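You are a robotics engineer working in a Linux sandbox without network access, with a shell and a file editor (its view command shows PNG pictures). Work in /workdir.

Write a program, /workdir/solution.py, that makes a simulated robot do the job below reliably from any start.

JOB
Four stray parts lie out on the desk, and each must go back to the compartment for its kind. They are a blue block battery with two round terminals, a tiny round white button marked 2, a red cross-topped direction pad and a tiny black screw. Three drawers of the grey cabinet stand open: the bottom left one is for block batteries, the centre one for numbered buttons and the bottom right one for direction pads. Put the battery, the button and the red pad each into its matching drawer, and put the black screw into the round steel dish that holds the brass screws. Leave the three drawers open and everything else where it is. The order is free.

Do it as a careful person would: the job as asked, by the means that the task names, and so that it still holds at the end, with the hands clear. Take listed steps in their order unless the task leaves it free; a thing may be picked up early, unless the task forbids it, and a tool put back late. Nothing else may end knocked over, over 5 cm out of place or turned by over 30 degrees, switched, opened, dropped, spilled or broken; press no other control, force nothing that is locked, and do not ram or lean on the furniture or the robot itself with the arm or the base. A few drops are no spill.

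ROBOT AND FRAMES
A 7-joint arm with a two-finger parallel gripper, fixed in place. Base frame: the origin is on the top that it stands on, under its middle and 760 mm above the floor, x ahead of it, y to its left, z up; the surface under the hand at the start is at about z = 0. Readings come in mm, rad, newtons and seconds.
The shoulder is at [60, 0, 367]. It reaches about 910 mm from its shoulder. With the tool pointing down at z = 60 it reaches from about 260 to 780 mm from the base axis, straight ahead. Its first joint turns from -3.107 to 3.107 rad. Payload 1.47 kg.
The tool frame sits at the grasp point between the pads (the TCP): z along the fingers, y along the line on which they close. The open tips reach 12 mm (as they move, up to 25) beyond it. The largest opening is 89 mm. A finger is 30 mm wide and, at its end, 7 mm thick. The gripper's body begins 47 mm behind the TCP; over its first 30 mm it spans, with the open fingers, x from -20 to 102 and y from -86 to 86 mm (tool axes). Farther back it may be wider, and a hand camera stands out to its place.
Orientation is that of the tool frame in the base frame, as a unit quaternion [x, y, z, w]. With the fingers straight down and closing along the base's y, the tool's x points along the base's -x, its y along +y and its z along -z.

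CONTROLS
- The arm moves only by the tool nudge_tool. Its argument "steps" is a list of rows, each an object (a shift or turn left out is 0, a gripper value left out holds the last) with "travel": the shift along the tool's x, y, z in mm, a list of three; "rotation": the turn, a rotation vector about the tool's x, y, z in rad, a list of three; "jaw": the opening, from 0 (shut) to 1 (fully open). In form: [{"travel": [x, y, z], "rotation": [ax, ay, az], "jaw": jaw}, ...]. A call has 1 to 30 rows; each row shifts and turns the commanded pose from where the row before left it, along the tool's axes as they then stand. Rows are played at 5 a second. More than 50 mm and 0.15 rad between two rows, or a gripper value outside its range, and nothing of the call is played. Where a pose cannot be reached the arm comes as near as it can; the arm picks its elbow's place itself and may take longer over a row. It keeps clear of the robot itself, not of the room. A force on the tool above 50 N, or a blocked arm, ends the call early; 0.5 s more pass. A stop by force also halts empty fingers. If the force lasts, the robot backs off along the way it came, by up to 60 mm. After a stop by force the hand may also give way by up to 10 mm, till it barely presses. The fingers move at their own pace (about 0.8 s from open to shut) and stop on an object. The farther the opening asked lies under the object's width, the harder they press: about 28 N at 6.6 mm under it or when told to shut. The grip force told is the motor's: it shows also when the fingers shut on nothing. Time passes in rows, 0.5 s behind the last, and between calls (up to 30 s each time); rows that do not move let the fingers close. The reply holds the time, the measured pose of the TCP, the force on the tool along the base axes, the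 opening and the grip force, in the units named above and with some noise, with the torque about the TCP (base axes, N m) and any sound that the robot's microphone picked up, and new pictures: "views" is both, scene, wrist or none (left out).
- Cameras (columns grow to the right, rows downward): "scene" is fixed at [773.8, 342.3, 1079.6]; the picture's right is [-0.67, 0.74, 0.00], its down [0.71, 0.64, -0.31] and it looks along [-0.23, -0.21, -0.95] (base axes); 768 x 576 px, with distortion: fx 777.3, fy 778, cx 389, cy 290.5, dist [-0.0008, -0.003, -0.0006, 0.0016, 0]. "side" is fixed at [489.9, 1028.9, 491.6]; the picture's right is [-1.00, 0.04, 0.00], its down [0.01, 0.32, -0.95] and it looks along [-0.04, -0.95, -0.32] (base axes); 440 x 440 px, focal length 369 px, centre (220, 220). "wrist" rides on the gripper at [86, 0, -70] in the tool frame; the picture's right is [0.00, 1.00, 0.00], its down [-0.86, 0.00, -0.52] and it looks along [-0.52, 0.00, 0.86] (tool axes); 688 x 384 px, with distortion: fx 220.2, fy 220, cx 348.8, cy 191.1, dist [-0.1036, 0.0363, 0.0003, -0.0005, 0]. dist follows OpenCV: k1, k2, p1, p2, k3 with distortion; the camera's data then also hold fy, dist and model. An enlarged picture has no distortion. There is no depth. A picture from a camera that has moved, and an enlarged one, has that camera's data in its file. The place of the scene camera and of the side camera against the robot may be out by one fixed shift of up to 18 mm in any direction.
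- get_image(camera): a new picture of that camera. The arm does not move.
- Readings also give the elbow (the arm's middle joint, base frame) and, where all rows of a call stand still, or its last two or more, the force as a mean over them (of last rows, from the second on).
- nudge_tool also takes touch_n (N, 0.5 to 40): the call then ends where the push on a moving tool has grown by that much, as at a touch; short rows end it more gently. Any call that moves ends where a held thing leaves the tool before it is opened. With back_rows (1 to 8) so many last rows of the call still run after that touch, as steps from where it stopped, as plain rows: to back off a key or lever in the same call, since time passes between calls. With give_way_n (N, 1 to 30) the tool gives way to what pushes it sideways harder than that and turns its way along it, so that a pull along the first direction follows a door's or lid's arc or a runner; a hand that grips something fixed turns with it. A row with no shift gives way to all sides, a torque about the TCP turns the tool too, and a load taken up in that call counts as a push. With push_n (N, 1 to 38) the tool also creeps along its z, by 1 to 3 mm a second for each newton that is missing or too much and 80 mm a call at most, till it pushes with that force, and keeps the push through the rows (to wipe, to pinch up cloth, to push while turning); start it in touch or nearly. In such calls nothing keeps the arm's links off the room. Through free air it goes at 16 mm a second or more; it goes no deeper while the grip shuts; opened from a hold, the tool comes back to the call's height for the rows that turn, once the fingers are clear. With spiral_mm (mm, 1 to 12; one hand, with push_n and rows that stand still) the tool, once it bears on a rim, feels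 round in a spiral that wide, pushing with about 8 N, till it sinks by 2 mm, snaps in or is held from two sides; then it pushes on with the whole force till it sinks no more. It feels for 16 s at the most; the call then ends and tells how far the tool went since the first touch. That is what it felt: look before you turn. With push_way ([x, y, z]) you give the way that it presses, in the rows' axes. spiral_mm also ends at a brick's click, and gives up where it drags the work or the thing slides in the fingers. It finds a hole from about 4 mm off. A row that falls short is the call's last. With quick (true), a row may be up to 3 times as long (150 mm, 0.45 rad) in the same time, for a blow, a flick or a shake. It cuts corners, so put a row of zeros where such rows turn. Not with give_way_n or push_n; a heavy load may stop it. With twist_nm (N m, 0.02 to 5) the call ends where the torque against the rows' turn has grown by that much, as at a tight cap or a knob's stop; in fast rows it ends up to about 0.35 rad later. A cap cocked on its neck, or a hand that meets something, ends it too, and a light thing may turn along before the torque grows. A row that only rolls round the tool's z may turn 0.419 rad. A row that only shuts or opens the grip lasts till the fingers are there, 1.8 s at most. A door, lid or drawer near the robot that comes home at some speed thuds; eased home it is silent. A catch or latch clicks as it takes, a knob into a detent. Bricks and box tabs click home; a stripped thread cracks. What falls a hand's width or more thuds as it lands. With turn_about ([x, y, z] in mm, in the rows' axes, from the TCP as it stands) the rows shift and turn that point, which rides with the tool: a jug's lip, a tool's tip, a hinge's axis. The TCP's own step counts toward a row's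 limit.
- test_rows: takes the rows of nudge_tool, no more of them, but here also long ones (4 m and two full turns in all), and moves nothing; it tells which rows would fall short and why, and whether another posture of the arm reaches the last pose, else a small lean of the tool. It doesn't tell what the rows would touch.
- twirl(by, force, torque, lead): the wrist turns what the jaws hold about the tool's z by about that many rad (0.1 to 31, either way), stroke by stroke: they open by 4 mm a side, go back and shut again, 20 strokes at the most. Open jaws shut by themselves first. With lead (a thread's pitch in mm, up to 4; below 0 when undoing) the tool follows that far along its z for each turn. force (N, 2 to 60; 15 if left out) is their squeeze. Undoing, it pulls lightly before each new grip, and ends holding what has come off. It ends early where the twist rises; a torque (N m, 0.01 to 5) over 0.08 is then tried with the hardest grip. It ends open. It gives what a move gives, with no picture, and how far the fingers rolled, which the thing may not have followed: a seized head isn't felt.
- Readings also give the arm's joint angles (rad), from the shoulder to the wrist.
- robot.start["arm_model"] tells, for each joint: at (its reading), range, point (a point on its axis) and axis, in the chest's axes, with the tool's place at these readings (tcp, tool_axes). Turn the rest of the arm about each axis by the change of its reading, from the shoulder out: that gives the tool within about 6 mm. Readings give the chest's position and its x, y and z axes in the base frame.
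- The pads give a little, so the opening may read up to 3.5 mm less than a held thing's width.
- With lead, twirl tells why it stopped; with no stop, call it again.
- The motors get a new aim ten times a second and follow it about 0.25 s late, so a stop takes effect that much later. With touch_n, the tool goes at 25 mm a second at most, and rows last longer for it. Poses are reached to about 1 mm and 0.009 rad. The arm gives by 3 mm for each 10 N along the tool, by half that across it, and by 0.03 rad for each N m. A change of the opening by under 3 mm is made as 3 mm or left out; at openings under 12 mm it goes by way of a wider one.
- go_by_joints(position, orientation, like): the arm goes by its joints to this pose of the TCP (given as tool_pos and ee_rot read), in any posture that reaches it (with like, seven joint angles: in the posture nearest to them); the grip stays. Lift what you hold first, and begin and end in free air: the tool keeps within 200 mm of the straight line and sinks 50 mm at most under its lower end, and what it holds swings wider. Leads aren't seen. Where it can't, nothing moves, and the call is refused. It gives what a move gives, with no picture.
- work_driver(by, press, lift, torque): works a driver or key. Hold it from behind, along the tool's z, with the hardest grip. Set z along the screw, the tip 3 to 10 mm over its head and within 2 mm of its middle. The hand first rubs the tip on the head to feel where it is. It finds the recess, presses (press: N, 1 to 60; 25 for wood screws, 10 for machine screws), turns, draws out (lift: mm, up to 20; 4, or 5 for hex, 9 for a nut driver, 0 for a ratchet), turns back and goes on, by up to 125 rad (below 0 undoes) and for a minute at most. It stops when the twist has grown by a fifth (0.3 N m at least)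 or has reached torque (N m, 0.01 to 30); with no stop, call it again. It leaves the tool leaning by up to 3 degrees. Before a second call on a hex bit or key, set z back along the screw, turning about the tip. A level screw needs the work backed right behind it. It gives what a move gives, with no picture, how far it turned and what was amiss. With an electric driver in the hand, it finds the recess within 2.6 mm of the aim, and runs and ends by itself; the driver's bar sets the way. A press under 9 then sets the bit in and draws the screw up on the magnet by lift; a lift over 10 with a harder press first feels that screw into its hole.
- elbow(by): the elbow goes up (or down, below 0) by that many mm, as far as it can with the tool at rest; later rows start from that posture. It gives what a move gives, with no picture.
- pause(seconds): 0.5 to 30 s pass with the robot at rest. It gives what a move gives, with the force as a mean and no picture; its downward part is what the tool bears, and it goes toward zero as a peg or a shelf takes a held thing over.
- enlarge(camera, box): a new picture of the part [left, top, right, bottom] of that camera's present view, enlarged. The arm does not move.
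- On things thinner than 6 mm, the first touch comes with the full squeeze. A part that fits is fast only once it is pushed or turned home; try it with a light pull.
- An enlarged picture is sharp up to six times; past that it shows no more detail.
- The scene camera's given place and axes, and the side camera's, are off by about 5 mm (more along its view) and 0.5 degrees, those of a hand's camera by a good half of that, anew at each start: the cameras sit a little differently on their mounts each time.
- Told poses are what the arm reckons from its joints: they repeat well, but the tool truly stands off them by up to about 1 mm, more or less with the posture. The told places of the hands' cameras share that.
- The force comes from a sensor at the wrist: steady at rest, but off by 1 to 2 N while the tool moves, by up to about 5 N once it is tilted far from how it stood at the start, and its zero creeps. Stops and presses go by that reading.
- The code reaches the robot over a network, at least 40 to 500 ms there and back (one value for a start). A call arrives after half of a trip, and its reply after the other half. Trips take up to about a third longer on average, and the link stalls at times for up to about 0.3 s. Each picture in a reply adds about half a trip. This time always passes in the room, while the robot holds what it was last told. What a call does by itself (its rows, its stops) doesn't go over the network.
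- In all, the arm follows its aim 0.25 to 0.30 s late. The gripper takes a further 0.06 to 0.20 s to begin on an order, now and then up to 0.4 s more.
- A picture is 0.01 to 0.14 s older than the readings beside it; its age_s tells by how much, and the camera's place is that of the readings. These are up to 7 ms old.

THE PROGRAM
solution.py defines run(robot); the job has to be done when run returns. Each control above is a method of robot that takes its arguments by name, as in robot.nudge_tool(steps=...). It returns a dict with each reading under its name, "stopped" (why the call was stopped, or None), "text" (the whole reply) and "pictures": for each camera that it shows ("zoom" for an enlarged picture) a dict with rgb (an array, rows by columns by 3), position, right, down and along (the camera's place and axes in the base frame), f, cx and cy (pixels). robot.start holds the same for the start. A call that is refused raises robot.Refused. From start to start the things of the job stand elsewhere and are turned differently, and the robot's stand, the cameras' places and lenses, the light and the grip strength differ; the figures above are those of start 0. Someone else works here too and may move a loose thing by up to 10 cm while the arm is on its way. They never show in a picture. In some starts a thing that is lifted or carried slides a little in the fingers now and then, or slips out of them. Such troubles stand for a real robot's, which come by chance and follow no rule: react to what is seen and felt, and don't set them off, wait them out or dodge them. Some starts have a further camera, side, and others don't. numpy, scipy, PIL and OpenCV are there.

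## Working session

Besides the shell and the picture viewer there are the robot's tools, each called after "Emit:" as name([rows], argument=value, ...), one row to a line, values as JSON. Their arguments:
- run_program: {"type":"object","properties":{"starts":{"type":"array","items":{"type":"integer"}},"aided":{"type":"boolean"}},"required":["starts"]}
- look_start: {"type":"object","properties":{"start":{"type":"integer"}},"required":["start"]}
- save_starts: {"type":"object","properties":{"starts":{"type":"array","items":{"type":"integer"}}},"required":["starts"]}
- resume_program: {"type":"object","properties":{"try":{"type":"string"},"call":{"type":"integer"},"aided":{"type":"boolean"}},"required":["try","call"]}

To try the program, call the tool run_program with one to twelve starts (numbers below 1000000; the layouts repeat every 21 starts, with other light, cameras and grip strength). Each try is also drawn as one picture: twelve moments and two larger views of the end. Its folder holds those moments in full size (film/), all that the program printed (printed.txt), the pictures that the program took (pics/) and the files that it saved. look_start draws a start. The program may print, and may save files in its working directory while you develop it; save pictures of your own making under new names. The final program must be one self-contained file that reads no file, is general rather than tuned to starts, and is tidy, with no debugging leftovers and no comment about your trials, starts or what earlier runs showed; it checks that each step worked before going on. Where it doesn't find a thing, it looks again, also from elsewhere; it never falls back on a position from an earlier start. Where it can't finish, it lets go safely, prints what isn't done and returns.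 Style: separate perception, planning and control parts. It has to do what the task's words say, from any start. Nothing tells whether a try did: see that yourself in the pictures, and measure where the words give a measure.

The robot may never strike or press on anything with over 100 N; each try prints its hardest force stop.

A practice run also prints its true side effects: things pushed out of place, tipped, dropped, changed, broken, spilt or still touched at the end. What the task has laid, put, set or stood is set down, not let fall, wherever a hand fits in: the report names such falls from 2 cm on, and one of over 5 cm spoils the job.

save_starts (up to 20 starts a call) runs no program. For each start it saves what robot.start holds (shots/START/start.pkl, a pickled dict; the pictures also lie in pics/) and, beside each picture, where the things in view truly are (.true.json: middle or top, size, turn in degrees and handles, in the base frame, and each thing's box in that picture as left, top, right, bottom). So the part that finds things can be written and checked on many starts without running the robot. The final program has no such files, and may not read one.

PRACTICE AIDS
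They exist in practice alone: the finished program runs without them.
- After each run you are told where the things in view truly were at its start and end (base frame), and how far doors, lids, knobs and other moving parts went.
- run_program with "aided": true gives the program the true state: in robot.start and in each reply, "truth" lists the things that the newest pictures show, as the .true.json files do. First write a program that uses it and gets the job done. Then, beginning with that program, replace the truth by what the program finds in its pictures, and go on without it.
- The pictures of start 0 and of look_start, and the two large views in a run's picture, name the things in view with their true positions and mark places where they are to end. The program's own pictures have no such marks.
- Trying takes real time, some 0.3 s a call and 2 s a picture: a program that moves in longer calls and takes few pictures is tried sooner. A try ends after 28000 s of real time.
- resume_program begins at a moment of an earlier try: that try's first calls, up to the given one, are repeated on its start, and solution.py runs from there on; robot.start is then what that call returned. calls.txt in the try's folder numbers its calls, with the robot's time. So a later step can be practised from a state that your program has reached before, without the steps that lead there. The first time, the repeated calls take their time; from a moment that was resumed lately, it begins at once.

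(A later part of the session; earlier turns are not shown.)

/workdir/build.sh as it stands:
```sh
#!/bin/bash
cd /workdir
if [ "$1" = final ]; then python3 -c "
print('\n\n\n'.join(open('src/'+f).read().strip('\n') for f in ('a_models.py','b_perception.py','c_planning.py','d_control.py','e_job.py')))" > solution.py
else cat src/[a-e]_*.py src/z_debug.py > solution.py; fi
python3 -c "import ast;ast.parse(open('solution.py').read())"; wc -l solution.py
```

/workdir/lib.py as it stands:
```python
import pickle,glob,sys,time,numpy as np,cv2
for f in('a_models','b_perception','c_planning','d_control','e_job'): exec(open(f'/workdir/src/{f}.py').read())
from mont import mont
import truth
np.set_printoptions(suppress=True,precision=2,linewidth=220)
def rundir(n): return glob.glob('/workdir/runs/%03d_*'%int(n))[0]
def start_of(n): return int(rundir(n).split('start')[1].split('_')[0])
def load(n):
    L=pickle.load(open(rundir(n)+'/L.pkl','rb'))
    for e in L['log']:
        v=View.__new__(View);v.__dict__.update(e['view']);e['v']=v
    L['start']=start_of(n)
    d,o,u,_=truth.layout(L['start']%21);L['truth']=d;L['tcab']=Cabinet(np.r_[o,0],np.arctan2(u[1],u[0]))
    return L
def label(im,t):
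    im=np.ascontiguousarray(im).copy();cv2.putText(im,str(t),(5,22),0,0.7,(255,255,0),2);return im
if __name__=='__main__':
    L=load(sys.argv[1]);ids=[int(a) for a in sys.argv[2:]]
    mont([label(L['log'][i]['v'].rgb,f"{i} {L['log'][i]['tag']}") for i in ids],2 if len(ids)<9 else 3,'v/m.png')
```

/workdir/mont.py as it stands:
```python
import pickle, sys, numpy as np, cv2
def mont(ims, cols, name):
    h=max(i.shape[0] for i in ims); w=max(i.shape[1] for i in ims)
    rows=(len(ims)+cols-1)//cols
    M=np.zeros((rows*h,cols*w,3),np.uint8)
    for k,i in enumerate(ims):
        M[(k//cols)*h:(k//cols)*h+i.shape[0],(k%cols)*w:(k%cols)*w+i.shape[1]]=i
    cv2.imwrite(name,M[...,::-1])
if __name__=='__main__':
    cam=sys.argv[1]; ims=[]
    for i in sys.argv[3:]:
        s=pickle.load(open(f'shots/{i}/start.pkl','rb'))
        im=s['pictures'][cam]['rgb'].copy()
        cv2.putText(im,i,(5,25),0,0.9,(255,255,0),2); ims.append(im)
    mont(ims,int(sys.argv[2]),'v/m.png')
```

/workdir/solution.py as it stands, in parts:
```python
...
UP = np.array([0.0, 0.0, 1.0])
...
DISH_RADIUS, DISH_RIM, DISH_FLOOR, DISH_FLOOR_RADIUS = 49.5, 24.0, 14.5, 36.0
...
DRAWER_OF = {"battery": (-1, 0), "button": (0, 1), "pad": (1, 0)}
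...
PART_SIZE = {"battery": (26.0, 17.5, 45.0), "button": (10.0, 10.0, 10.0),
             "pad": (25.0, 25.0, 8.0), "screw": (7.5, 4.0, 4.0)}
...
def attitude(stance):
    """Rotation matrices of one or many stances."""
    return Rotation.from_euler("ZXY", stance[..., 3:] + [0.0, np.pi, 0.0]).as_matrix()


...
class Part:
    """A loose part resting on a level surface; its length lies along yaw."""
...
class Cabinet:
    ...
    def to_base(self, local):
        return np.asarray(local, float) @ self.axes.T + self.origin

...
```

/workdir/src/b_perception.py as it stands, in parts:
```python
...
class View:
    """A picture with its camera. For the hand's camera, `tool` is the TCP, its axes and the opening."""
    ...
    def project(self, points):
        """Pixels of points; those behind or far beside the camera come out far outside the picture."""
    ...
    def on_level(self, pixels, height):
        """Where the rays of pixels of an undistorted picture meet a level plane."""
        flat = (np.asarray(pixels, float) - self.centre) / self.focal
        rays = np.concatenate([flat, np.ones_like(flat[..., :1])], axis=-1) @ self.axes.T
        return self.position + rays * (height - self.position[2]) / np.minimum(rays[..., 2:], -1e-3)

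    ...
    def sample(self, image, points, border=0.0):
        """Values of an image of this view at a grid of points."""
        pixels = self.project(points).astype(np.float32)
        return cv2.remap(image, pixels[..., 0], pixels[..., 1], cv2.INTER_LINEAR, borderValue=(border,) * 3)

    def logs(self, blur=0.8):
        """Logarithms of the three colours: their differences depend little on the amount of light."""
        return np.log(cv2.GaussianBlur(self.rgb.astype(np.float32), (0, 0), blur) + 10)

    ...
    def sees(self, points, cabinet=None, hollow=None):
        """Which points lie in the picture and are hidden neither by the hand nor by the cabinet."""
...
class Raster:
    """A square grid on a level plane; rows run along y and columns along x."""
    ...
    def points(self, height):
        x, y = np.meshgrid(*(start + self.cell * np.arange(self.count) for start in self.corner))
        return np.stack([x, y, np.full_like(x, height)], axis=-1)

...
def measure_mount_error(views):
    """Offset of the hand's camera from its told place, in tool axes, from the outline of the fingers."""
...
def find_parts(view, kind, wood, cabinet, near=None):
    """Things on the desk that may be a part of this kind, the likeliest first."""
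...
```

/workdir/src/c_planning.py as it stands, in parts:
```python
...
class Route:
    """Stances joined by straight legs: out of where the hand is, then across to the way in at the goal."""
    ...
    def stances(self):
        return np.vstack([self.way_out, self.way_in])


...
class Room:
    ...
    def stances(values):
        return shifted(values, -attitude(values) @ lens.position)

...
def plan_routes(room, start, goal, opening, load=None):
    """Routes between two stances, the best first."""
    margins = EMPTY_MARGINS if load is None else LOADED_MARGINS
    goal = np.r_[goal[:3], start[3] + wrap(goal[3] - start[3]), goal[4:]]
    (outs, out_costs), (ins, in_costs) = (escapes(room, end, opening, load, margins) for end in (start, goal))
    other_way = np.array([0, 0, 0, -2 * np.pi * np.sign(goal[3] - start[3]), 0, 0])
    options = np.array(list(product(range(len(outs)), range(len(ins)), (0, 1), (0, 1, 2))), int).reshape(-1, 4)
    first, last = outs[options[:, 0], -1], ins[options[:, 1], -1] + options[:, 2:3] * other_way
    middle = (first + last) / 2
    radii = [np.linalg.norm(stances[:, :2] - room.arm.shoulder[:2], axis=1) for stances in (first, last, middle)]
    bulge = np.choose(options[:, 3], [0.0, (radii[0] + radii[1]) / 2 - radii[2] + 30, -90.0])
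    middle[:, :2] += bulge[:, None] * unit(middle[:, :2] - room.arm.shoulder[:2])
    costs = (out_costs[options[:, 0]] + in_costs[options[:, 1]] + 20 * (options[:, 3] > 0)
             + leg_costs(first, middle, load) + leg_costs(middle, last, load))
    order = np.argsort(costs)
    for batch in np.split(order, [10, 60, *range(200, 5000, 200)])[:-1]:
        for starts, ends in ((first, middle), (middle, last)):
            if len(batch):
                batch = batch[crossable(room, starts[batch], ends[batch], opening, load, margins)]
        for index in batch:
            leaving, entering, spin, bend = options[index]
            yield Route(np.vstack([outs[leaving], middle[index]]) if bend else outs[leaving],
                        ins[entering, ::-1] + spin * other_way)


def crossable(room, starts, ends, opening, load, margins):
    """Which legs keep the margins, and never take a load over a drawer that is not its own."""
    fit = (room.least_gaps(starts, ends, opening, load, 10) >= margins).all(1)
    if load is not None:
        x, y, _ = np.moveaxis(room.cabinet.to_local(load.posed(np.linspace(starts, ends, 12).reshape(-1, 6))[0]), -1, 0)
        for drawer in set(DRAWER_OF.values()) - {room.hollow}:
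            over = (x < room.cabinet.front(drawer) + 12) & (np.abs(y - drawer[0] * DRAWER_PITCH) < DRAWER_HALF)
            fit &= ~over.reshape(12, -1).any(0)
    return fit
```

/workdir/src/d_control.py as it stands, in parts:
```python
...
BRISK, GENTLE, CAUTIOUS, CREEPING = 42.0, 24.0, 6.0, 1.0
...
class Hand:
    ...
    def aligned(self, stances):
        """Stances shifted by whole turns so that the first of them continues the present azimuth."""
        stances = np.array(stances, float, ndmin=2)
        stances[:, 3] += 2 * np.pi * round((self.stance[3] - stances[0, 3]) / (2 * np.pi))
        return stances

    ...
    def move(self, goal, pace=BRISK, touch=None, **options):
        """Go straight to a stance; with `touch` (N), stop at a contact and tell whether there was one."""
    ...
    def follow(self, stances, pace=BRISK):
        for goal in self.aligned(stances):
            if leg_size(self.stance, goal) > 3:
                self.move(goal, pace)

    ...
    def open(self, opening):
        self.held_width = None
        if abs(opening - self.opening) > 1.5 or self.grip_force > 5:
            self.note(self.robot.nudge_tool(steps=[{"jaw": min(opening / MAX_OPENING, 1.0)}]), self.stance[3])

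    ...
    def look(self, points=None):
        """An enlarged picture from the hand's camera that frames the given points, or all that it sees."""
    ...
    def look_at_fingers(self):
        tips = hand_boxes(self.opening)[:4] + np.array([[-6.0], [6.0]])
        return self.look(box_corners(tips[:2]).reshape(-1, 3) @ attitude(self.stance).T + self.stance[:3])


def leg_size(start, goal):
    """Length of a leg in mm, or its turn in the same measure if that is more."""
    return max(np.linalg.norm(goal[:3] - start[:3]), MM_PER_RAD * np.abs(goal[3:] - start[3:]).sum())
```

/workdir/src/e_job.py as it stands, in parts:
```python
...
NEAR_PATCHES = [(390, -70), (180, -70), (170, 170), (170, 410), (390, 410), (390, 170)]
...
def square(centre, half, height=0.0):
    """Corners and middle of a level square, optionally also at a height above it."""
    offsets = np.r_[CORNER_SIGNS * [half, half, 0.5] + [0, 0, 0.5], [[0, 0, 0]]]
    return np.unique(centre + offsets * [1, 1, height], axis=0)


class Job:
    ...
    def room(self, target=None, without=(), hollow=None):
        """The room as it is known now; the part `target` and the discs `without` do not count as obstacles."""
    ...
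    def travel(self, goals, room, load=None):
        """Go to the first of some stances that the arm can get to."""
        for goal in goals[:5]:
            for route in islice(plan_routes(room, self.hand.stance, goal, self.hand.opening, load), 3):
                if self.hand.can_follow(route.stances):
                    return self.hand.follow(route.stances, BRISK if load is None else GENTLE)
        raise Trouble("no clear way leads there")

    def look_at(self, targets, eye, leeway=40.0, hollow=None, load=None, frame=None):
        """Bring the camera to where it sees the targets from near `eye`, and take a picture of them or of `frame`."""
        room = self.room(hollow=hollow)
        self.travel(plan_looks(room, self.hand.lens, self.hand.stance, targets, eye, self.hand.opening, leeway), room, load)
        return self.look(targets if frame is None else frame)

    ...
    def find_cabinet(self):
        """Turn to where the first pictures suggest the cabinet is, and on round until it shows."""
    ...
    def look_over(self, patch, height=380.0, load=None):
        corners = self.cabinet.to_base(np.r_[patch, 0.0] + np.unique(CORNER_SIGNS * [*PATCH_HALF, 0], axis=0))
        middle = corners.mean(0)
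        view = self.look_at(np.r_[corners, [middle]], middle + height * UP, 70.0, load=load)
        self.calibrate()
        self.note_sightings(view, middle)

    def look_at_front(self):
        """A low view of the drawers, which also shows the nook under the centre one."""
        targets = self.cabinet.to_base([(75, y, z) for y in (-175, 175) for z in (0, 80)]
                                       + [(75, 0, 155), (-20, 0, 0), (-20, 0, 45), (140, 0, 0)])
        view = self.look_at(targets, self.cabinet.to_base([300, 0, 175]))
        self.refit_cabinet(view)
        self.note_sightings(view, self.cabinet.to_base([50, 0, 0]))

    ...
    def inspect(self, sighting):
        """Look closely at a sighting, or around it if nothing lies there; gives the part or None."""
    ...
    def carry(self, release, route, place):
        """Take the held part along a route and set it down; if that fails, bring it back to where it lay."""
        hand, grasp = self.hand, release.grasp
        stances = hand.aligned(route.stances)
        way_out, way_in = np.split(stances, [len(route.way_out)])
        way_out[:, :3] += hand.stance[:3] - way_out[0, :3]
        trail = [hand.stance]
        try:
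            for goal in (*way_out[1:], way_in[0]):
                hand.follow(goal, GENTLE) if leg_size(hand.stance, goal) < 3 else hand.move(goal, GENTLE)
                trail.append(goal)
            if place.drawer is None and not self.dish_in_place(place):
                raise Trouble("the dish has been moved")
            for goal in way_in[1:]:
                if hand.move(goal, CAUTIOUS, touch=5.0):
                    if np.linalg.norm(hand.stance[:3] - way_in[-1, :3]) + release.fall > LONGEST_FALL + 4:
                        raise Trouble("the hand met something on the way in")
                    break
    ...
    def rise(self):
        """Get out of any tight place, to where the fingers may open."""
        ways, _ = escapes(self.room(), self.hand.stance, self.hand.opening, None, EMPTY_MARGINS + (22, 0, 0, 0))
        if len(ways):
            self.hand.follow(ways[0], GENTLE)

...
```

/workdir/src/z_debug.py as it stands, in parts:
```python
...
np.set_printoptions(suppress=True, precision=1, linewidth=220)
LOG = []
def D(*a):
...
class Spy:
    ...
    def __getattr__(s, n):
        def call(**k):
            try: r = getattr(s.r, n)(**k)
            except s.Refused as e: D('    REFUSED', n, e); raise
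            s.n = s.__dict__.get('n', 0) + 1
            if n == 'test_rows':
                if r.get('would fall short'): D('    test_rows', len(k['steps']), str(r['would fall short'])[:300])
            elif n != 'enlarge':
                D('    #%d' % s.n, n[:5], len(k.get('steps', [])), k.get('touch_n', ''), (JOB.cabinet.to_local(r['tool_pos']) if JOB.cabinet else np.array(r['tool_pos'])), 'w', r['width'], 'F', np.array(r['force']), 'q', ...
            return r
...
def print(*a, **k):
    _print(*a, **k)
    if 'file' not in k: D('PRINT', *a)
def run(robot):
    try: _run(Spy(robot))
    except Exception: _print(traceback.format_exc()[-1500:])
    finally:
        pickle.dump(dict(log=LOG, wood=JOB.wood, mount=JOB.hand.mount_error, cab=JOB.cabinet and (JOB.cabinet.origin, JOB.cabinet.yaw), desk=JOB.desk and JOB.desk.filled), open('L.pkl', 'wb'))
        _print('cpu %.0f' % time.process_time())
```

View /workdir/v/m.png

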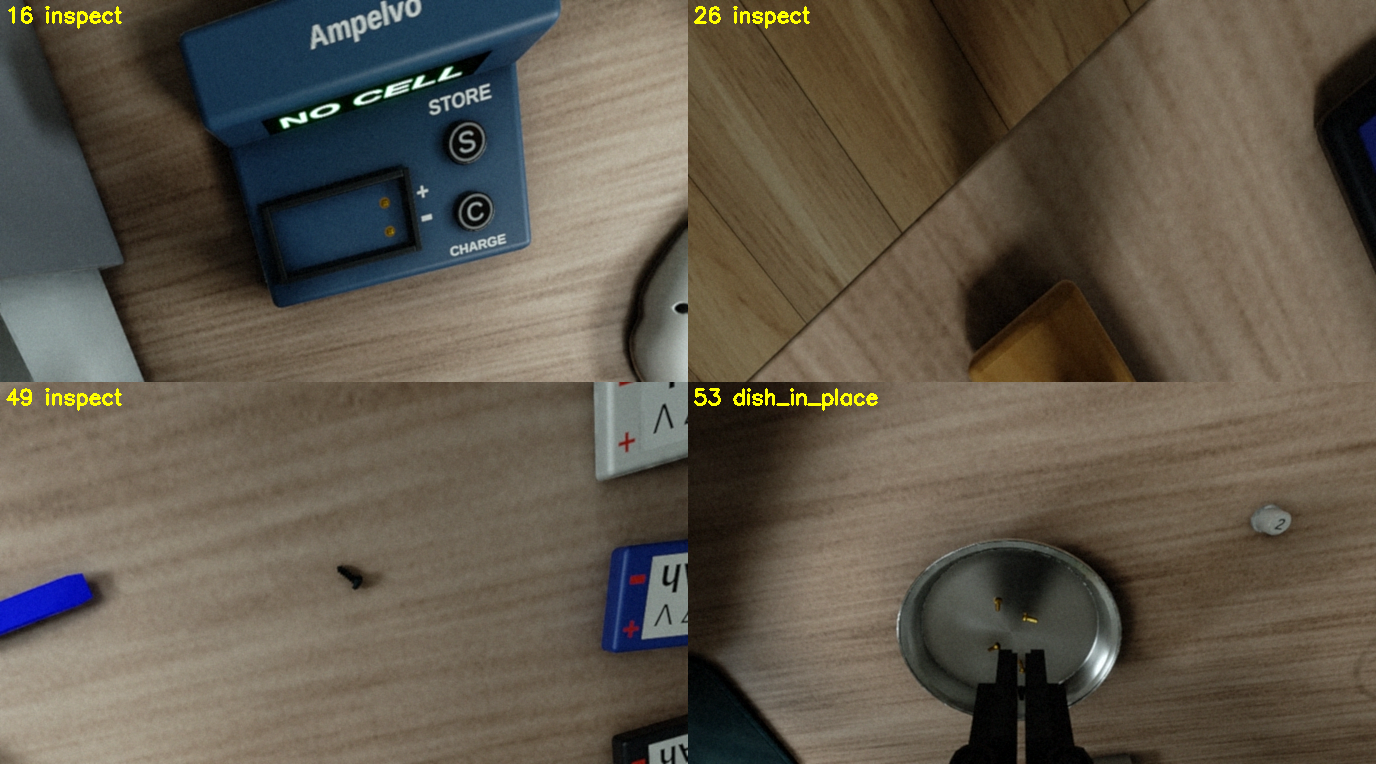

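```bash
cd /workdir; python3 - <<'EOF'
s=open('/workdir/src/c_planning.py').read()
s=s.replace('''            yield Route(np.vstack([outs[leaving], middle[index]]) if bend else outs[leaving],
                        ins[entering, ::-1] + spin * other_way)''','''            way_out = np.vstack([outs[leaving], middle[index]]) if bend else outs[leaving]
            yield Route(without_repeats(way_out), without_repeats(ins[entering, ::-1] + spin * other_way))''')
s=s.replace('''def crossable(''','''def without_repeats(stances):
    return stances[np.r_[True, np.diff(stances, axis=0).any(1)]]


def crossable(''')
open('/workdir/src/c_planning.py','w').write(s)
s=open('/workdir/src/d_control.py').read()
s=s.replace('''        for goal in self.aligned(stances):
            if leg_size(self.stance, goal) > 3:
                self.move(goal, pace)''','''        """Go along a path that begins where the hand is."""
        for goal in self.aligned(stances)[1:]:
            self.move(goal, pace)''')
open('/workdir/src/d_control.py','w').write(s)
s=open('/workdir/src/e_job.py').read()
s=s.replace("hand.follow(goal, GENTLE) if leg_size(hand.stance, goal) < 3 else hand.move(goal, GENTLE)","hand.move(goal, GENTLE)")
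s=s.replace("self.hand.follow(ways[0], GENTLE)","self.hand.follow(without_repeats(ways[0]), GENTLE)")
open('/workdir/src/e_job.py','w').write(s)
s=open('/workdir/src/z_debug.py').read()
s=s.replace("            s.n = s.__dict__","            for t in r.get('truth') or []: TRUE.append((len(LOG), t))\n            s.n = s.__dict__")
s=s.replace("LOG = []","LOG = []; TRUE = []").replace("dict(log=LOG,","dict(log=LOG, true=TRUE,")
open('/workdir/src/z_debug.py','w').write(s)
EOF
cat > collect.py <<'EOF'

def do(self):
    self.calibrated = True
    self.note_sightings = lambda *a: None
    self.refit_cabinet = lambda *a: None
    for t in self.robot.start['truth']: TRUE.append((0, t))
    self.find_cabinet()
    def fingers(): self.hand.look_at_fingers()
    for k, patch in enumerate(NEAR_PATCHES):
        self.look_over(patch)
        if k in (1, 2): fingers()
    self.look_at_front()
    def where(name):
        for _, t in TRUE[::-1]:
            p = np.array(t.get('centre', [0, 0, 99]), float)
            if t['name'] == name and p[2] < 26 and (name == 'screw dish' or p[2] != 16): return p, np.radians(t['yaw'])
    def attempt(f, *a):
        try: f(*a)
        except (Trouble, self.robot.Refused) as e: print('skip', f.__name__, e)
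    for kind in DRAWER_OF: attempt(self.examine_drawer, kind)
    def close(kind, c):
        part = Part(kind, np.r_[c[:2], PART_SIZE[kind][2] / 2], 0.0, PART_SIZE[kind])
        self.best_match = lambda *a: part
        self.inspect(part)
    for kind, name in (('battery', 'block battery'), ('button', 'face button'), ('pad', 'red direction pad'), ('screw', 'small screw')):
        w = where(name)
        if w is None: print('no truth', kind); continue
        attempt(close, kind, w[0])
    def dish(c): self.look_at(square(c, DISH_FLOOR_RADIUS), c + 210 * UP, frame=square(c, DISH_RADIUS + 18))
    w = where('screw dish')
    if w is not None: attempt(dish, np.r_[w[0][:2], 24])
    def calib(c):
        b = np.arctan2(c[1], c[0] - 60)
        for az, tilt, d in ((-2.4, 0, 100), (-1.2, .3, 260), (0, 0, 100), (0.1, .5, 260), (1.2, -.2, 120), (2.4, .1, 260)):
            st = np.r_[c[:2], 0, b + az, 0, tilt]; st[:3] -= d * attitude(st)[:, 2]; st[2] = max(st[2], 100)
            try: self.travel([st], self.room())
            except Trouble: continue
            self.hand.look(square(c * [1, 1, 0], 60))
    attempt(calib, self.cabinet.to_base([250, 120, 0]))
Job.do = do
EOF
./build.sh; cat collect.py >> solution.py
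```

```text
1677 solution.py
```

Emit:
run_program(starts=[0,4,11,12,17,18], aided=true)

```text
start 0: the program ran to its end; ended at 135 s after 75 calls; force stops 0; side effects: none; picture: runs/009_start0/film.png
truly, at the start (base frame, mm): block battery middle [570.0, 398.0, 24.0], turned 11.0 degrees; bottom left spares cabinet drawer inside top [864.0, 198.0, 12.0], turned -135.0 degrees; face button middle [454.0, 144.0, 5.0], turned 61.0 degrees; middle middle spares cabinet drawer inside top [782.0, 116.0, 89.0], turned -135.0 degrees; red direction pad middle [591.0, 93.0, 4.0], turned -26.0 degrees; bottom right spares cabinet drawer inside top [700.0, 34.0, 12.0], turned -135.0 degrees; screw dish middle [245.0, 188.0, 12.0], turned 125.0 degrees; repair card middle [431.0, 460.0, 0.0], turned -135.0 degrees; rubber stamp middle [544.0, 573.0, 39.0], turned -135.0 degrees; open ink pad middle [601.0, 488.0, 6.0], turned -135.0 degrees
truly, at the end (base frame, mm): block battery middle [570.0, 398.0, 24.0], turned 11.0 degrees; bottom left spares cabinet drawer inside top [864.0, 198.0, 12.0], turned -135.0 degrees; face button middle [454.0, 144.0, 5.0], turned 61.0 degrees; middle middle spares cabinet drawer inside top [782.0, 116.0, 89.0], turned -135.0 degrees; red direction pad middle [591.0, 93.0, 4.0], turned -26.0 degrees; bottom right spares cabinet drawer inside top [700.0, 34.0, 12.0], turned -135.0 degrees; screw dish middle [245.0, 188.0, 12.0], turned 125.0 degrees; face button middle [770.0, 160.0, 94.0], turned -135.0 degrees; middle middle spares cabinet drawer middle [781.0, 117.0, 107.0], slid to 120.0 (shut 0.0, open 125.0); face button middle [767.0, 100.0, 94.0], turned -135.0 degrees; white cell pack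 middle [511.0, 57.0, 5.0], turned -132.0 degrees; black direction pad middle [688.0, 78.0, 16.0], turned -135.0 degrees; blue cell pack middle [544.0, 31.0, 5.0], turned -140.0 degrees; face button middle [798.0, 131.0, 94.0], turned -135.0 degrees; bottom right spares cabinet drawer middle [699.0, 35.0, 30.0], slid to 120.0 (shut 0.0, open 125.0); black cell pack middle [576.0, 4.0, 5.0], turned -129.0 degrees
truly, parts that move: isopropyl alcohol spray trigger turns from 0 (shut) to 20 (open) degrees: -0 at the start, -0 to -0 on the way, -0 at the end; charge key slides from 0 (shut) to 2 (open) mm: -0 at the start, -0 to -0 on the way, -0 at the end; store key slides from 0 (shut) to 2 (open) mm: -0 at the start, -0 to -0 on the way, -0 at the end; top right spares cabinet drawer slides from 0 (shut) to 125 (open) mm: 0 at the start, 0 to 0 on the way, 0 at the end; bottom right spares cabinet drawer slides from 0 (shut) to 125 (open) mm: 120 at the start, 120 to 120 on the way, 120 at the end; middle middle spares cabinet drawer slides from 0 (shut) to 125 (open) mm: 120 at the start, 120 to 120 on the way, 120 at the end; bottom left spares cabinet drawer slides from 0 (shut) to 125 (open) mm: 120 at the start, 120 to 120 on the way, 120 at the end; top middle spares cabinet drawer slides from 0 (shut) to 125 (open) mm: 0 at the start, 0 to 0 on the way, 0 at the end
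not done: battery, button, pad, screw
cpu 19

start 4: the program ran to its end; ended at 143 s after 76 calls; force stops 0; side effects: none; picture: runs/009_start4/film.png
truly, at the start (base frame, mm): block battery middle [711.0, 412.0, 24.0], turned 114.0 degrees; bottom left spares cabinet drawer inside top [829.0, 233.0, 12.0], turned -135.0 degrees; face button middle [482.0, 294.0, 5.0], turned 41.0 degrees; middle middle spares cabinet drawer inside top [747.0, 151.0, 89.0], turned -135.0 degrees; red direction pad middle [543.0, 133.0, 4.0], turned 136.0 degrees; bottom right spares cabinet drawer inside top [665.0, 69.0, 12.0], turned -135.0 degrees; screw dish middle [156.0, 243.0, 12.0], turned 25.0 degrees; blue spare shell middle [648.0, -97.0, 620.0], turned -135.0 degrees; white cell pack middle [476.0, 93.0, 5.0], turned -132.0 degrees; isopropyl alcohol spray trigger middle [517.0, -224.0, 180.0], turned to -0.0 degrees (shut 0.0, open 20.0); blue cell pack middle [508.0, 66.0, 5.0], turned -140.0 degrees; black cell pack middle [541.0, 39.0, 5.0], turned -129.0 degrees; top right spares cabinet drawer middle [749.0, -15.0, 184.0], slid to 0.0 (shut 0.0, open 125.0); blue pry tool middle [326.0, -85.0, 4.0], turned -128.0 degrees; charge key middle [516.0, -114.0, 27.0], slid to -0.0 (shut 0.0, open 2.0); black spare shell middle [783.0, 38.0, 620.0], turned -135.0 degrees
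truly, at the end (base frame, mm): block battery middle [711.0, 412.0, 24.0], turned 114.0 degrees; bottom left spares cabinet drawer inside top [829.0, 233.0, 12.0], turned -135.0 degrees; face button middle [482.0, 294.0, 5.0], turned 41.0 degrees; middle middle spares cabinet drawer inside top [747.0, 151.0, 89.0], turned -135.0 degrees; red direction pad middle [543.0, 133.0, 4.0], turned 136.0 degrees; bottom right spares cabinet drawer inside top [665.0, 69.0, 12.0], turned -135.0 degrees; screw dish middle [156.0, 243.0, 12.0], turned 25.0 degrees; face button middle [734.0, 195.0, 94.0], turned -135.0 degrees; middle middle spares cabinet drawer middle [746.0, 152.0, 107.0], slid to 120.0 (shut 0.0, open 125.0); face button middle [731.0, 136.0, 94.0], turned -135.0 degrees; white cell pack middle [476.0, 93.0, 5.0], turned -132.0 degrees; blue cell pack middle [508.0, 66.0, 5.0], turned -140.0 degrees; black direction pad middle [652.0, 113.0, 16.0], turned -135.0 degrees; face button middle [763.0, 167.0, 94.0], turned -135.0 degrees; bottom right spares cabinet drawer middle [664.0, 70.0, 30.0], slid to 120.0 (shut 0.0, open 125.0); black cell pack middle [541.0, 39.0, 5.0], turned -129.0 degrees
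truly, parts that move: isopropyl alcohol spray trigger turns from 0 (shut) to 20 (open) degrees: -0 at the start, -0 to -0 on the way, -0 at the end; top right spares cabinet drawer slides from 0 (shut) to 125 (open) mm: 0 at the start, 0 to 0 on the way, 0 at the end; charge key slides from 0 (shut) to 2 (open) mm: -0 at the start, -0 to -0 on the way, -0 at the end; bottom right spares cabinet drawer slides from 0 (shut) to 125 (open) mm: 120 at the start, 120 to 120 on the way, 120 at the end; store key slides from 0 (shut) to 2 (open) mm: -0 at the start, -0 to -0 on the way, -0 at the end; middle middle spares cabinet drawer slides from 0 (shut) to 125 (open) mm: 120 at the start, 120 to 120 on the way, 120 at the end; bottom left spares cabinet drawer slides from 0 (shut) to 125 (open) mm: 120 at the start, 120 to 120 on the way, 120 at the end; top middle spares cabinet drawer slides from 0 (shut) to 125 (open) mm: 0 at the start, 0 to 0 on the way, 0 at the end
not done: battery, button, pad, screw
cpu 19

start 11: the program ran to its end; ended at 109 s after 75 calls; force stops 0; side effects: none; picture: runs/009_start11/film.png
truly, at the start (base frame, mm): block battery middle [203.0, -422.0, 24.0], turned -170.0 degrees; bottom left spares cabinet drawer inside top [233.0, -829.0, 12.0], turned 135.0 degrees; face button middle [217.0, -460.0, 5.0], turned 29.0 degrees; middle middle spares cabinet drawer inside top [151.0, -747.0, 89.0], turned 135.0 degrees; red direction pad middle [139.0, -419.0, 4.0], turned 76.0 degrees; bottom right spares cabinet drawer inside top [69.0, -665.0, 12.0], turned 135.0 degrees; screw dish middle [185.0, -104.0, 12.0], turned -46.0 degrees; repair card middle [495.0, -396.0, 0.0], turned 135.0 degrees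; white cell pack middle [93.0, -476.0, 5.0], turned 138.0 degrees
truly, at the end (base frame, mm): block battery middle [203.0, -422.0, 24.0], turned -170.0 degrees; bottom left spares cabinet drawer inside top [233.0, -829.0, 12.0], turned 135.0 degrees; face button middle [217.0, -460.0, 5.0], turned 29.0 degrees; middle middle spares cabinet drawer inside top [151.0, -747.0, 89.0], turned 135.0 degrees; red direction pad middle [139.0, -419.0, 4.0], turned 76.0 degrees; bottom right spares cabinet drawer inside top [69.0, -665.0, 12.0], turned 135.0 degrees; screw dish middle [185.0, -104.0, 12.0], turned -46.0 degrees; face button middle [195.0, -734.0, 94.0], turned 135.0 degrees; middle middle spares cabinet drawer middle [152.0, -746.0, 107.0], slid to 120.0 (shut 0.0, open 125.0); face button middle [135.0, -732.0, 94.0], turned 135.0 degrees; white cell pack middle [93.0, -476.0, 5.0], turned 138.0 degrees; black direction pad middle [113.0, -652.0, 16.0], turned 135.0 degrees; blue cell pack middle [66.0, -508.0, 5.0], turned 130.0 degrees; face button middle [167.0, -763.0, 94.0], turned 135.0 degrees; bottom right spares cabinet drawer middle [70.0, -664.0, 30.0], slid to 120.0 (shut 0.0, open 125.0); black cell pack middle [39.0, -541.0, 5.0], turned 141.0 degrees
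truly, parts that move: charge key slides from 0 (shut) to 2 (open) mm: -0 at the start, -0 to -0 on the way, -0 at the end; isopropyl alcohol spray trigger turns from 0 (shut) to 20 (open) degrees: -0 at the start, -0 to -0 on the way, -0 at the end; bottom right spares cabinet drawer slides from 0 (shut) to 125 (open) mm: 120 at the start, 120 to 120 on the way, 120 at the end; middle middle spares cabinet drawer slides from 0 (shut) to 125 (open) mm: 120 at the start, 120 to 120 on the way, 120 at the end; bottom left spares cabinet drawer slides from 0 (shut) to 125 (open) mm: 120 at the start, 120 to 120 on the way, 120 at the end; left trigger turns from 0 (shut) to 18 (open) degrees: -0 at the start, -0 to -0 on the way, -0 at the end; top middle spares cabinet drawer slides from 0 (shut) to 125 (open) mm: 0 at the start, 0 to 0 on the way, 0 at the end; top left spares cabinet drawer slides from 0 (shut) to 125 (open) mm: 0 at the start, 0 to 0 on the way, 0 at the end
skip dish the arm did not get where it was sent (None)
not done: battery, button, pad, screw
cpu 17

start 12: the program ran to its end; ended at 42 s after 24 calls; force stops 0; side effects: none; picture: runs/009_start12/film.png
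truly, at the start (base frame, mm): block battery middle [141.0, 451.0, 24.0], turned -65.0 degrees; bottom left spares cabinet drawer inside top [471.0, 401.0, 12.0], turned -90.0 degrees; face button middle [239.0, 117.0, 5.0], turned 62.0 degrees; middle middle spares cabinet drawer inside top [471.0, 285.0, 89.0], turned -90.0 degrees; red direction pad middle [293.0, 167.0, 4.0], turned -141.0 degrees; bottom right spares cabinet drawer inside top [471.0, 169.0, 12.0], turned -90.0 degrees; screw dish middle [61.0, -249.0, 12.0], turned -89.0 degrees; black spare shell middle [577.0, 230.0, 620.0], turned -90.0 degrees; top middle spares cabinet drawer middle [590.0, 285.0, 184.0], slid to 0.0 (shut 0.0, open 125.0); middle middle spares cabinet drawer middle [470.0, 285.0, 107.0], slid to 120.0 (shut 0.0, open 125.0); face button middle [431.0, 307.0, 94.0], turned -90.0 degrees; top left spares cabinet drawer middle [590.0, 401.0, 184.0], slid to 0.0 (shut 0.0, open 125.0); top right spares cabinet drawer middle [590.0, 169.0, 184.0], slid to 0.0 (shut 0.0, open 125.0); face button middle [471.0, 307.0, 94.0], turned -90.0 degrees; blue spare shell middle [577.0, 40.0, 620.0], turned -90.0 degrees; middle left spares cabinet drawer middle [590.0, 401.0, 107.0], slid to 0.0 (shut 0.0, open 125.0)
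truly, at the end (base frame, mm): block battery middle [141.0, 451.0, 24.0], turned -65.0 degrees; face button middle [239.0, 117.0, 5.0], turned 62.0 degrees; middle middle spares cabinet drawer inside top [471.0, 285.0, 89.0], turned -90.0 degrees; red direction pad middle [293.0, 167.0, 4.0], turned -141.0 degrees; bottom right spares cabinet drawer inside top [471.0, 169.0, 12.0], turned -90.0 degrees; screw dish middle [61.0, -249.0, 12.0], turned -89.0 degrees; left motor lead middle [321.0, -284.0, 29.0]; pouch battery middle [297.0, -305.0, 13.0], turned -62.0 degrees; silver-faced rumble motor middle [311.0, -281.0, 12.0], turned -94.0 degrees; grey-faced rumble motor middle [289.0, -332.0, 12.0], turned -86.0 degrees; right motor lead middle [301.0, -346.0, 32.0]; red battery lead middle [314.0, -338.0, 34.0]; right motor plug middle [309.0, -345.0, 35.0], turned -107.0 degrees; work mat middle [303.0, -303.0, 2.0], turned -90.0 degrees; blue pry tool middle [341.0, -180.0, 4.0], turned -83.0 degrees; black precision screwdriver middle [247.0, -387.0, 9.0], turned 161.0 degrees
truly, parts that move: top middle spares cabinet drawer slides from 0 (shut) to 125 (open) mm: 0 at the start, 0 to 0 on the way, 0 at the end; middle middle spares cabinet drawer slides from 0 (shut) to 125 (open) mm: 120 at the start, 120 to 120 on the way, 120 at the end; top left spares cabinet drawer slides from 0 (shut) to 125 (open) mm: 0 at the start, 0 to 0 on the way, 0 at the end; top right spares cabinet drawer slides from 0 (shut) to 125 (open) mm: 0 at the start, 0 to 0 on the way, 0 at the end; middle left spares cabinet drawer slides from 0 (shut) to 125 (open) mm: 0 at the start, 0 to 0 on the way, 0 at the end; middle right spares cabinet drawer slides from 0 (shut)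 to 125 (open) mm: 0 at the start, 0 to 0 on the way, 0 at the end; bottom right spares cabinet drawer slides from 0 (shut) to 125 (open) mm: 120 at the start, 120 to 120 on the way, 120 at the end; bottom left spares cabinet drawer slides from 0 (shut) to 125 (open) mm: 120 at the start, 120 to 120 on the way, 120 at the end
stopped: no clear way leads there
not done: battery, button, pad, screw
cpu 20

start 17: the program ran to its end; ended at 166 s after 76 calls; force stops 0; side effects: none; picture: runs/009_start17/film.png
truly, at the start (base frame, mm): block battery middle [721.0, -173.0, 24.0], turned 85.0 degrees; bottom left spares cabinet drawer inside top [701.0, -472.0, 12.0], turned 180.0 degrees; face button middle [528.0, -194.0, 5.0], turned -7.0 degrees; middle middle spares cabinet drawer inside top [585.0, -472.0, 89.0], turned 180.0 degrees; red direction pad middle [336.0, -270.0, 4.0], turned -63.0 degrees; bottom right spares cabinet drawer inside top [469.0, -472.0, 12.0], turned 180.0 degrees; screw dish middle [212.0, -120.0, 12.0], turned 110.0 degrees; soda crystals tub middle [130.0, -578.0, 664.0], turned 180.0 degrees
truly, at the end (base frame, mm): block battery middle [721.0, -173.0, 24.0], turned 85.0 degrees; bottom left spares cabinet drawer inside top [701.0, -472.0, 12.0], turned 180.0 degrees; face button middle [528.0, -194.0, 5.0], turned -7.0 degrees; middle middle spares cabinet drawer inside top [585.0, -472.0, 89.0], turned 180.0 degrees; red direction pad middle [336.0, -270.0, 4.0], turned -63.0 degrees; bottom right spares cabinet drawer inside top [469.0, -472.0, 12.0], turned 180.0 degrees; screw dish middle [212.0, -120.0, 12.0], turned 110.0 degrees; face button middle [607.0, -432.0, 94.0], turned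 180.0 degrees; middle middle spares cabinet drawer middle [585.0, -470.0, 107.0], slid to 120.0 (shut 0.0, open 125.0); face button middle [563.0, -472.0, 94.0], turned 180.0 degrees; white cell pack middle [352.0, -321.0, 5.0], turned -177.0 degrees; black direction pad middle [491.0, -432.0, 16.0], turned 180.0 degrees; face button middle [607.0, -472.0, 94.0], turned 180.0 degrees; blue cell pack middle [356.0, -363.0, 5.0], turned 175.0 degrees; bottom right spares cabinet drawer middle [469.0, -470.0, 30.0], slid to 120.0 (shut 0.0, open 125.0); black cell pack middle [360.0, -405.0, 5.0], turned -174.0 degrees
truly, parts that move: bottom right spares cabinet drawer slides from 0 (shut) to 125 (open) mm: 120 at the start, 120 to 120 on the way, 120 at the end; middle middle spares cabinet drawer slides from 0 (shut) to 125 (open) mm: 120 at the start, 120 to 120 on the way, 120 at the end; top right spares cabinet drawer slides from 0 (shut) to 125 (open) mm: 0 at the start, 0 to 0 on the way, 0 at the end; bottom left spares cabinet drawer slides from 0 (shut) to 125 (open) mm: 120 at the start, 120 to 120 on the way, 120 at the end; top left spares cabinet drawer slides from 0 (shut) to 125 (open) mm: 0 at the start, 0 to 0 on the way, 0 at the end; top middle spares cabinet drawer slides from 0 (shut) to 125 (open) mm: 0 at the start, 0 to 0 on the way, 0 at the end; isopropyl alcohol spray trigger turns from 0 (shut) to 20 (open) degrees: -0 at the start, -0 to -0 on the way, -0 at the end; charge key slides from 0 (shut) to 2 (open) mm: -0 at the start, -0 to -0 on the way, -0 at the end
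not done: battery, button, pad, screw
cpu 20

start 18: the program ran to its end; ended at 153 s after 80 calls; force stops 0; side effects: none; picture: runs/009_start18/film.png
truly, at the start (base frame, mm): block battery middle [689.0, 17.0, 24.0], turned -74.0 degrees; bottom left spares cabinet drawer inside top [794.0, 127.0, 12.0], turned -135.0 degrees; face button middle [499.0, 161.0, 5.0], turned 136.0 degrees; middle middle spares cabinet drawer inside top [712.0, 45.0, 89.0], turned -135.0 degrees; red direction pad middle [460.0, 61.0, 4.0], turned 39.0 degrees; bottom right spares cabinet drawer inside top [630.0, -37.0, 12.0], turned -135.0 degrees; screw dish middle [279.0, 184.0, 12.0], turned -56.0 degrees; open ink pad middle [530.0, 417.0, 6.0], turned -135.0 degrees; middle middle spares cabinet drawer middle [711.0, 46.0, 107.0], slid to 120.0 (shut 0.0, open 125.0); repair card middle [361.0, 389.0, 0.0], turned -135.0 degrees
truly, at the end (base frame, mm): block battery middle [689.0, 17.0, 24.0], turned -74.0 degrees; bottom left spares cabinet drawer inside top [794.0, 127.0, 12.0], turned -135.0 degrees; face button middle [499.0, 161.0, 5.0], turned 136.0 degrees; red direction pad middle [460.0, 61.0, 4.0], turned 39.0 degrees; bottom right spares cabinet drawer inside top [630.0, -37.0, 12.0], turned -135.0 degrees; screw dish middle [279.0, 184.0, 12.0], turned -56.0 degrees; middle middle spares cabinet drawer middle [711.0, 46.0, 107.0], slid to 120.0 (shut 0.0, open 125.0); white cell pack middle [441.0, -13.0, 5.0], turned -132.0 degrees; blue cell pack middle [473.0, -40.0, 5.0], turned -140.0 degrees; bottom right spares cabinet drawer middle [629.0, -36.0, 30.0], slid to 120.0 (shut 0.0, open 125.0); black cell pack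 middle [506.0, -67.0, 5.0], turned -129.0 degrees; top right spares cabinet drawer middle [713.0, -121.0, 184.0], slid to 0.0 (shut 0.0, open 125.0); top middle spares cabinet drawer middle [795.0, -39.0, 184.0], slid to 0.0 (shut 0.0, open 125.0); middle right spares cabinet drawer middle [713.0, -121.0, 107.0], slid to 0.0 (shut 0.0, open 125.0); block battery middle [781.0, 171.0, 36.0], turned -135.0 degrees; repair card middle [361.0, 389.0, 0.0], turned -135.0 degrees
truly, parts that move: middle middle spares cabinet drawer slides from 0 (shut) to 125 (open) mm: 120 at the start, 120 to 120 on the way, 120 at the end; top right spares cabinet drawer slides from 0 (shut) to 125 (open) mm: 0 at the start, 0 to 0 on the way, 0 at the end; bottom right spares cabinet drawer slides from 0 (shut) to 125 (open) mm: 120 at the start, 120 to 120 on the way, 120 at the end; middle right spares cabinet drawer slides from 0 (shut) to 125 (open) mm: 0 at the start, 0 to 0 on the way, 0 at the end; top middle spares cabinet drawer slides from 0 (shut) to 125 (open) mm: 0 at the start, 0 to 0 on the way, 0 at the end; charge key slides from 0 (shut) to 2 (open) mm: -0 at the start, -0 to -0 on the way, -0 at the end; bottom left spares cabinet drawer slides from 0 (shut) to 125 (open) mm: 120 at the start, 120 to 120 on the way, 120 at the end; top left spares cabinet drawer slides from 0 (shut) to 125 (open) mm: 0 at the start, 0 to 0 on the way, 0 at the end
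not done: battery, button, pad, screw
cpu 22
```

```bash
cd /workdir; python3 - <<'EOF'
s=open('lib.py').read()
s=s.replace("def rundir(n): return glob.glob('/workdir/runs/%03d_*'%int(n))[0]","def rundir(n):\n    a,_,b=str(n).partition('.');return glob.glob('/workdir/runs/%03d_start%s'%(int(a),b or '*'))[0]")
open('lib.py','w').write(s)
EOF
cat > t8.py <<'EOF'
exec(open('lib.py').read().split("if __name__")[0])
def corrected(v,m):
    w=View.__new__(View);w.__dict__.update(v.__dict__);w.mount_error=m[:3];w.axes=Rotation.from_rotvec(v.tool[1]@m[3:6]/1000).as_matrix()@v.axes;return w
out={}
for n in('9.0','9.4','9.11','9.17','9.18'):
    L=load(n);cab=L['tcab'];V=[e['v'] for e in L['log'] if e['tag']=='calib']
    for v in V: v.mount_error=np.zeros(3)
    r=Raster(cab.to_base([250,120,0]),55,.3);G=r.points(0.)
    def rect(v):
        g=v.sample(v.logs(.8).mean(-1),G,3.);ok=v.sees(G).astype(np.float32);g=cv2.GaussianBlur(g,(0,0),1.2)-cv2.GaussianBlur(g,(0,0),6);return (g*cv2.erode(ok,np.ones((25,25))),ok)
    I=[rect(v) for v in V];obs=[]
    for a in range(len(V)):
      for b in range(a+1,len(V)):
        for y in range(90,290,45):
          for x in range(90,290,45):
            if I[a][1][y-45:y+45,x-45:x+45].min()<1 or I[b][1][y-45:y+45,x-45:x+45].min()<1: continue
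            R=cv2.matchTemplate(I[b][0][y-88:y+88,x-88:x+88],I[a][0][y-40:y+40,x-40:x+40],cv2.TM_CCOEFF_NORMED);_,mx,_,loc=cv2.minMaxLoc(R)
            if mx>.6: obs.append((a,b,V[a].project(G[y,x]),V[b].project(G[y,x]+np.r_[(np.array(loc)-48)*.3,0])))
    A=np.array([o[0] for o in obs]);B=np.array([o[1] for o in obs]);qa=np.array([o[2] for o in obs]);qb=np.array([o[3] for o in obs])
    def res(x):
        W=[corrected(v,x) for v in V];pa=np.zeros((len(A),3));pb=pa.copy()
        for k,w in enumerate(W): pa[A==k]=w.on_level(qa[A==k],x[6]);pb[B==k]=w.on_level(qb[B==k],x[6])
        return np.r_[(pa-pb)[:,:2].ravel(),x[:3]/3,x[3:6]/6,x[6]*3]
    f=least_squares(res,np.zeros(7),loss='soft_l1',f_scale=.7);m=f.x
    F=[e['v'] for e in L['log'] if e['tag']=='look_at_fingers']
    for v in F: v.mount_error=np.zeros(3)
    print(n,len(V),len(obs),'mount',m,'res',np.median(np.abs(f.fun[:-7])).round(2),'| fingers',measure_mount_error(F[:1])[0],'with rot',measure_mount_error([corrected(F[0],np.r_[0,0,0,m[3:6]])])[0],'lens',(F[0].told_position-F[0].tool[0])@F[0].tool[1])
    T=[]
    for e in L['log']:
        if e['tag']=='inspect':
            w=corrected(e['v'],m)
            for k,nm in(('pad','red direction pad'),('button','face button')):
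                P=np.array(L['truth'][nm]['centre'],float)
                if np.linalg.norm(w.project(P)-w.size/2)<60:
                    p=find_parts(w,k,L['wood'],cab,P);T.append((k,p and p[0].centre-P))
    print('    ',T);out[n]=m
pickle.dump(out,open('mounts.pkl','wb'))
EOF
python3 t8.py; tail -5 runs/009_start12/log.txt | cut -c1-330; grep -B4 "PRINT skip" runs/009_start11/log.txt | cut -c1-200
```

```text
9.0 6 375 mount [ 0.81 -2.1  -1.29  4.13 -0.64  1.16  1.47] res 0.11 | fingers [ 1.54 -3.33  2.49] with rot [ 1.59 -2.86  2.55] lens [ 87.97   0.62 -70.7 ]
     [('button', array([-0.6 ,  0.46,  0.  ])), ('pad', array([-0.27,  0.47,  0.  ]))]
9.4 6 375 mount [-2.77  0.86  1.41 -1.61 -0.65 -0.48 -0.1 ] res 0.15 | fingers [0.59 0.28 2.54] with rot [0.61 0.09 2.59] lens [ 85.22   0.53 -70.32]
     [('button', array([-0.06,  0.33,  0.  ])), ('pad', array([-0.61,  0.29,  0.  ]))]
9.11 5 239 mount [ 2.31 -0.68 -0.07  3.26 -2.29  0.12  0.35] res 0.23 | fingers [ 3.57 -1.45 -0.33] with rot [ 3.74 -1.17 -0.14] lens [ 88.   -0.2 -70.3]
     [('button', array([-2.64, -0.37,  0.  ])), ('pad', array([-2.49, -0.84,  0.  ]))]
9.17 6 375 mount [ 0.14  1.31  2.64 -4.37  1.47 -1.29  1.45] res 0.13 | fingers [2.47 0.41 5.41] with rot [ 2.49 -0.09  5.25] lens [ 86.6    1.6  -70.29]
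     [('button', array([-0.62,  1.62,  0.  ])), ('pad', array([-0.  ,  1.18,  0.  ]))]
9.18 6 375 mount [-2.92 -1.4  -1.61  0.28 -0.14  0.97  1.04] res 0.14 | fingers [ 0.66 -1.42  0.82] with rot [ 0.68 -1.3   0.84] lens [ 85.    -0.51 -70.09]
     [('button', array([-0.04, -0.92,  0.  ])), ('pad', array([ 0.9 , -0.05,  0.  ]))]
    #22 nudge 13  [226.  475.8 284. ] w 88.8 F [ 0.1  0.1 -0.1] q [-0.  -1.5 -1.   2.9 -0.9  1.2 -0.1]  
    #23 nudge 13  [428.3 460.1 282.6] w 88.8 F [ 0.  -0.1 -0.3] q [-0.4 -1.7 -1.   2.7 -0.7  1.9 -1.5]  
LOOK 9 look_over f 361 eye [392. 425. 381.] [406.   0.  23.]
PRINT stopped: no clear way leads there
PRINT not done: battery, button, pad, screw
    #53 nudge 13  [217.4 346.1 122.1] w 88.7 F [0.4 0.1 0. ] q [-3.   0.5  1.4  2.6 -1.   0.6  1.3]  
LOOK 18 inspect f 635 eye [132. 328. 193.] [238.  -0.   0.]
    #56 nudge 8  [359.3 306.3 136.1] w 88.7 F [ 0.5  0.4 -0.2] q [-3.   0.4  1.8  2.8 -0.9  0.6  1.9]  
    #57 nudge 11  [501.3 384.1 146.7] w 88.7 F [ 0.3 -0.2 -0.1] q [-2.5  1.8  1.7  2.9 -1.5  2.   3.1]  
PRINT skip dish the arm did not get where it was sent (None)
```

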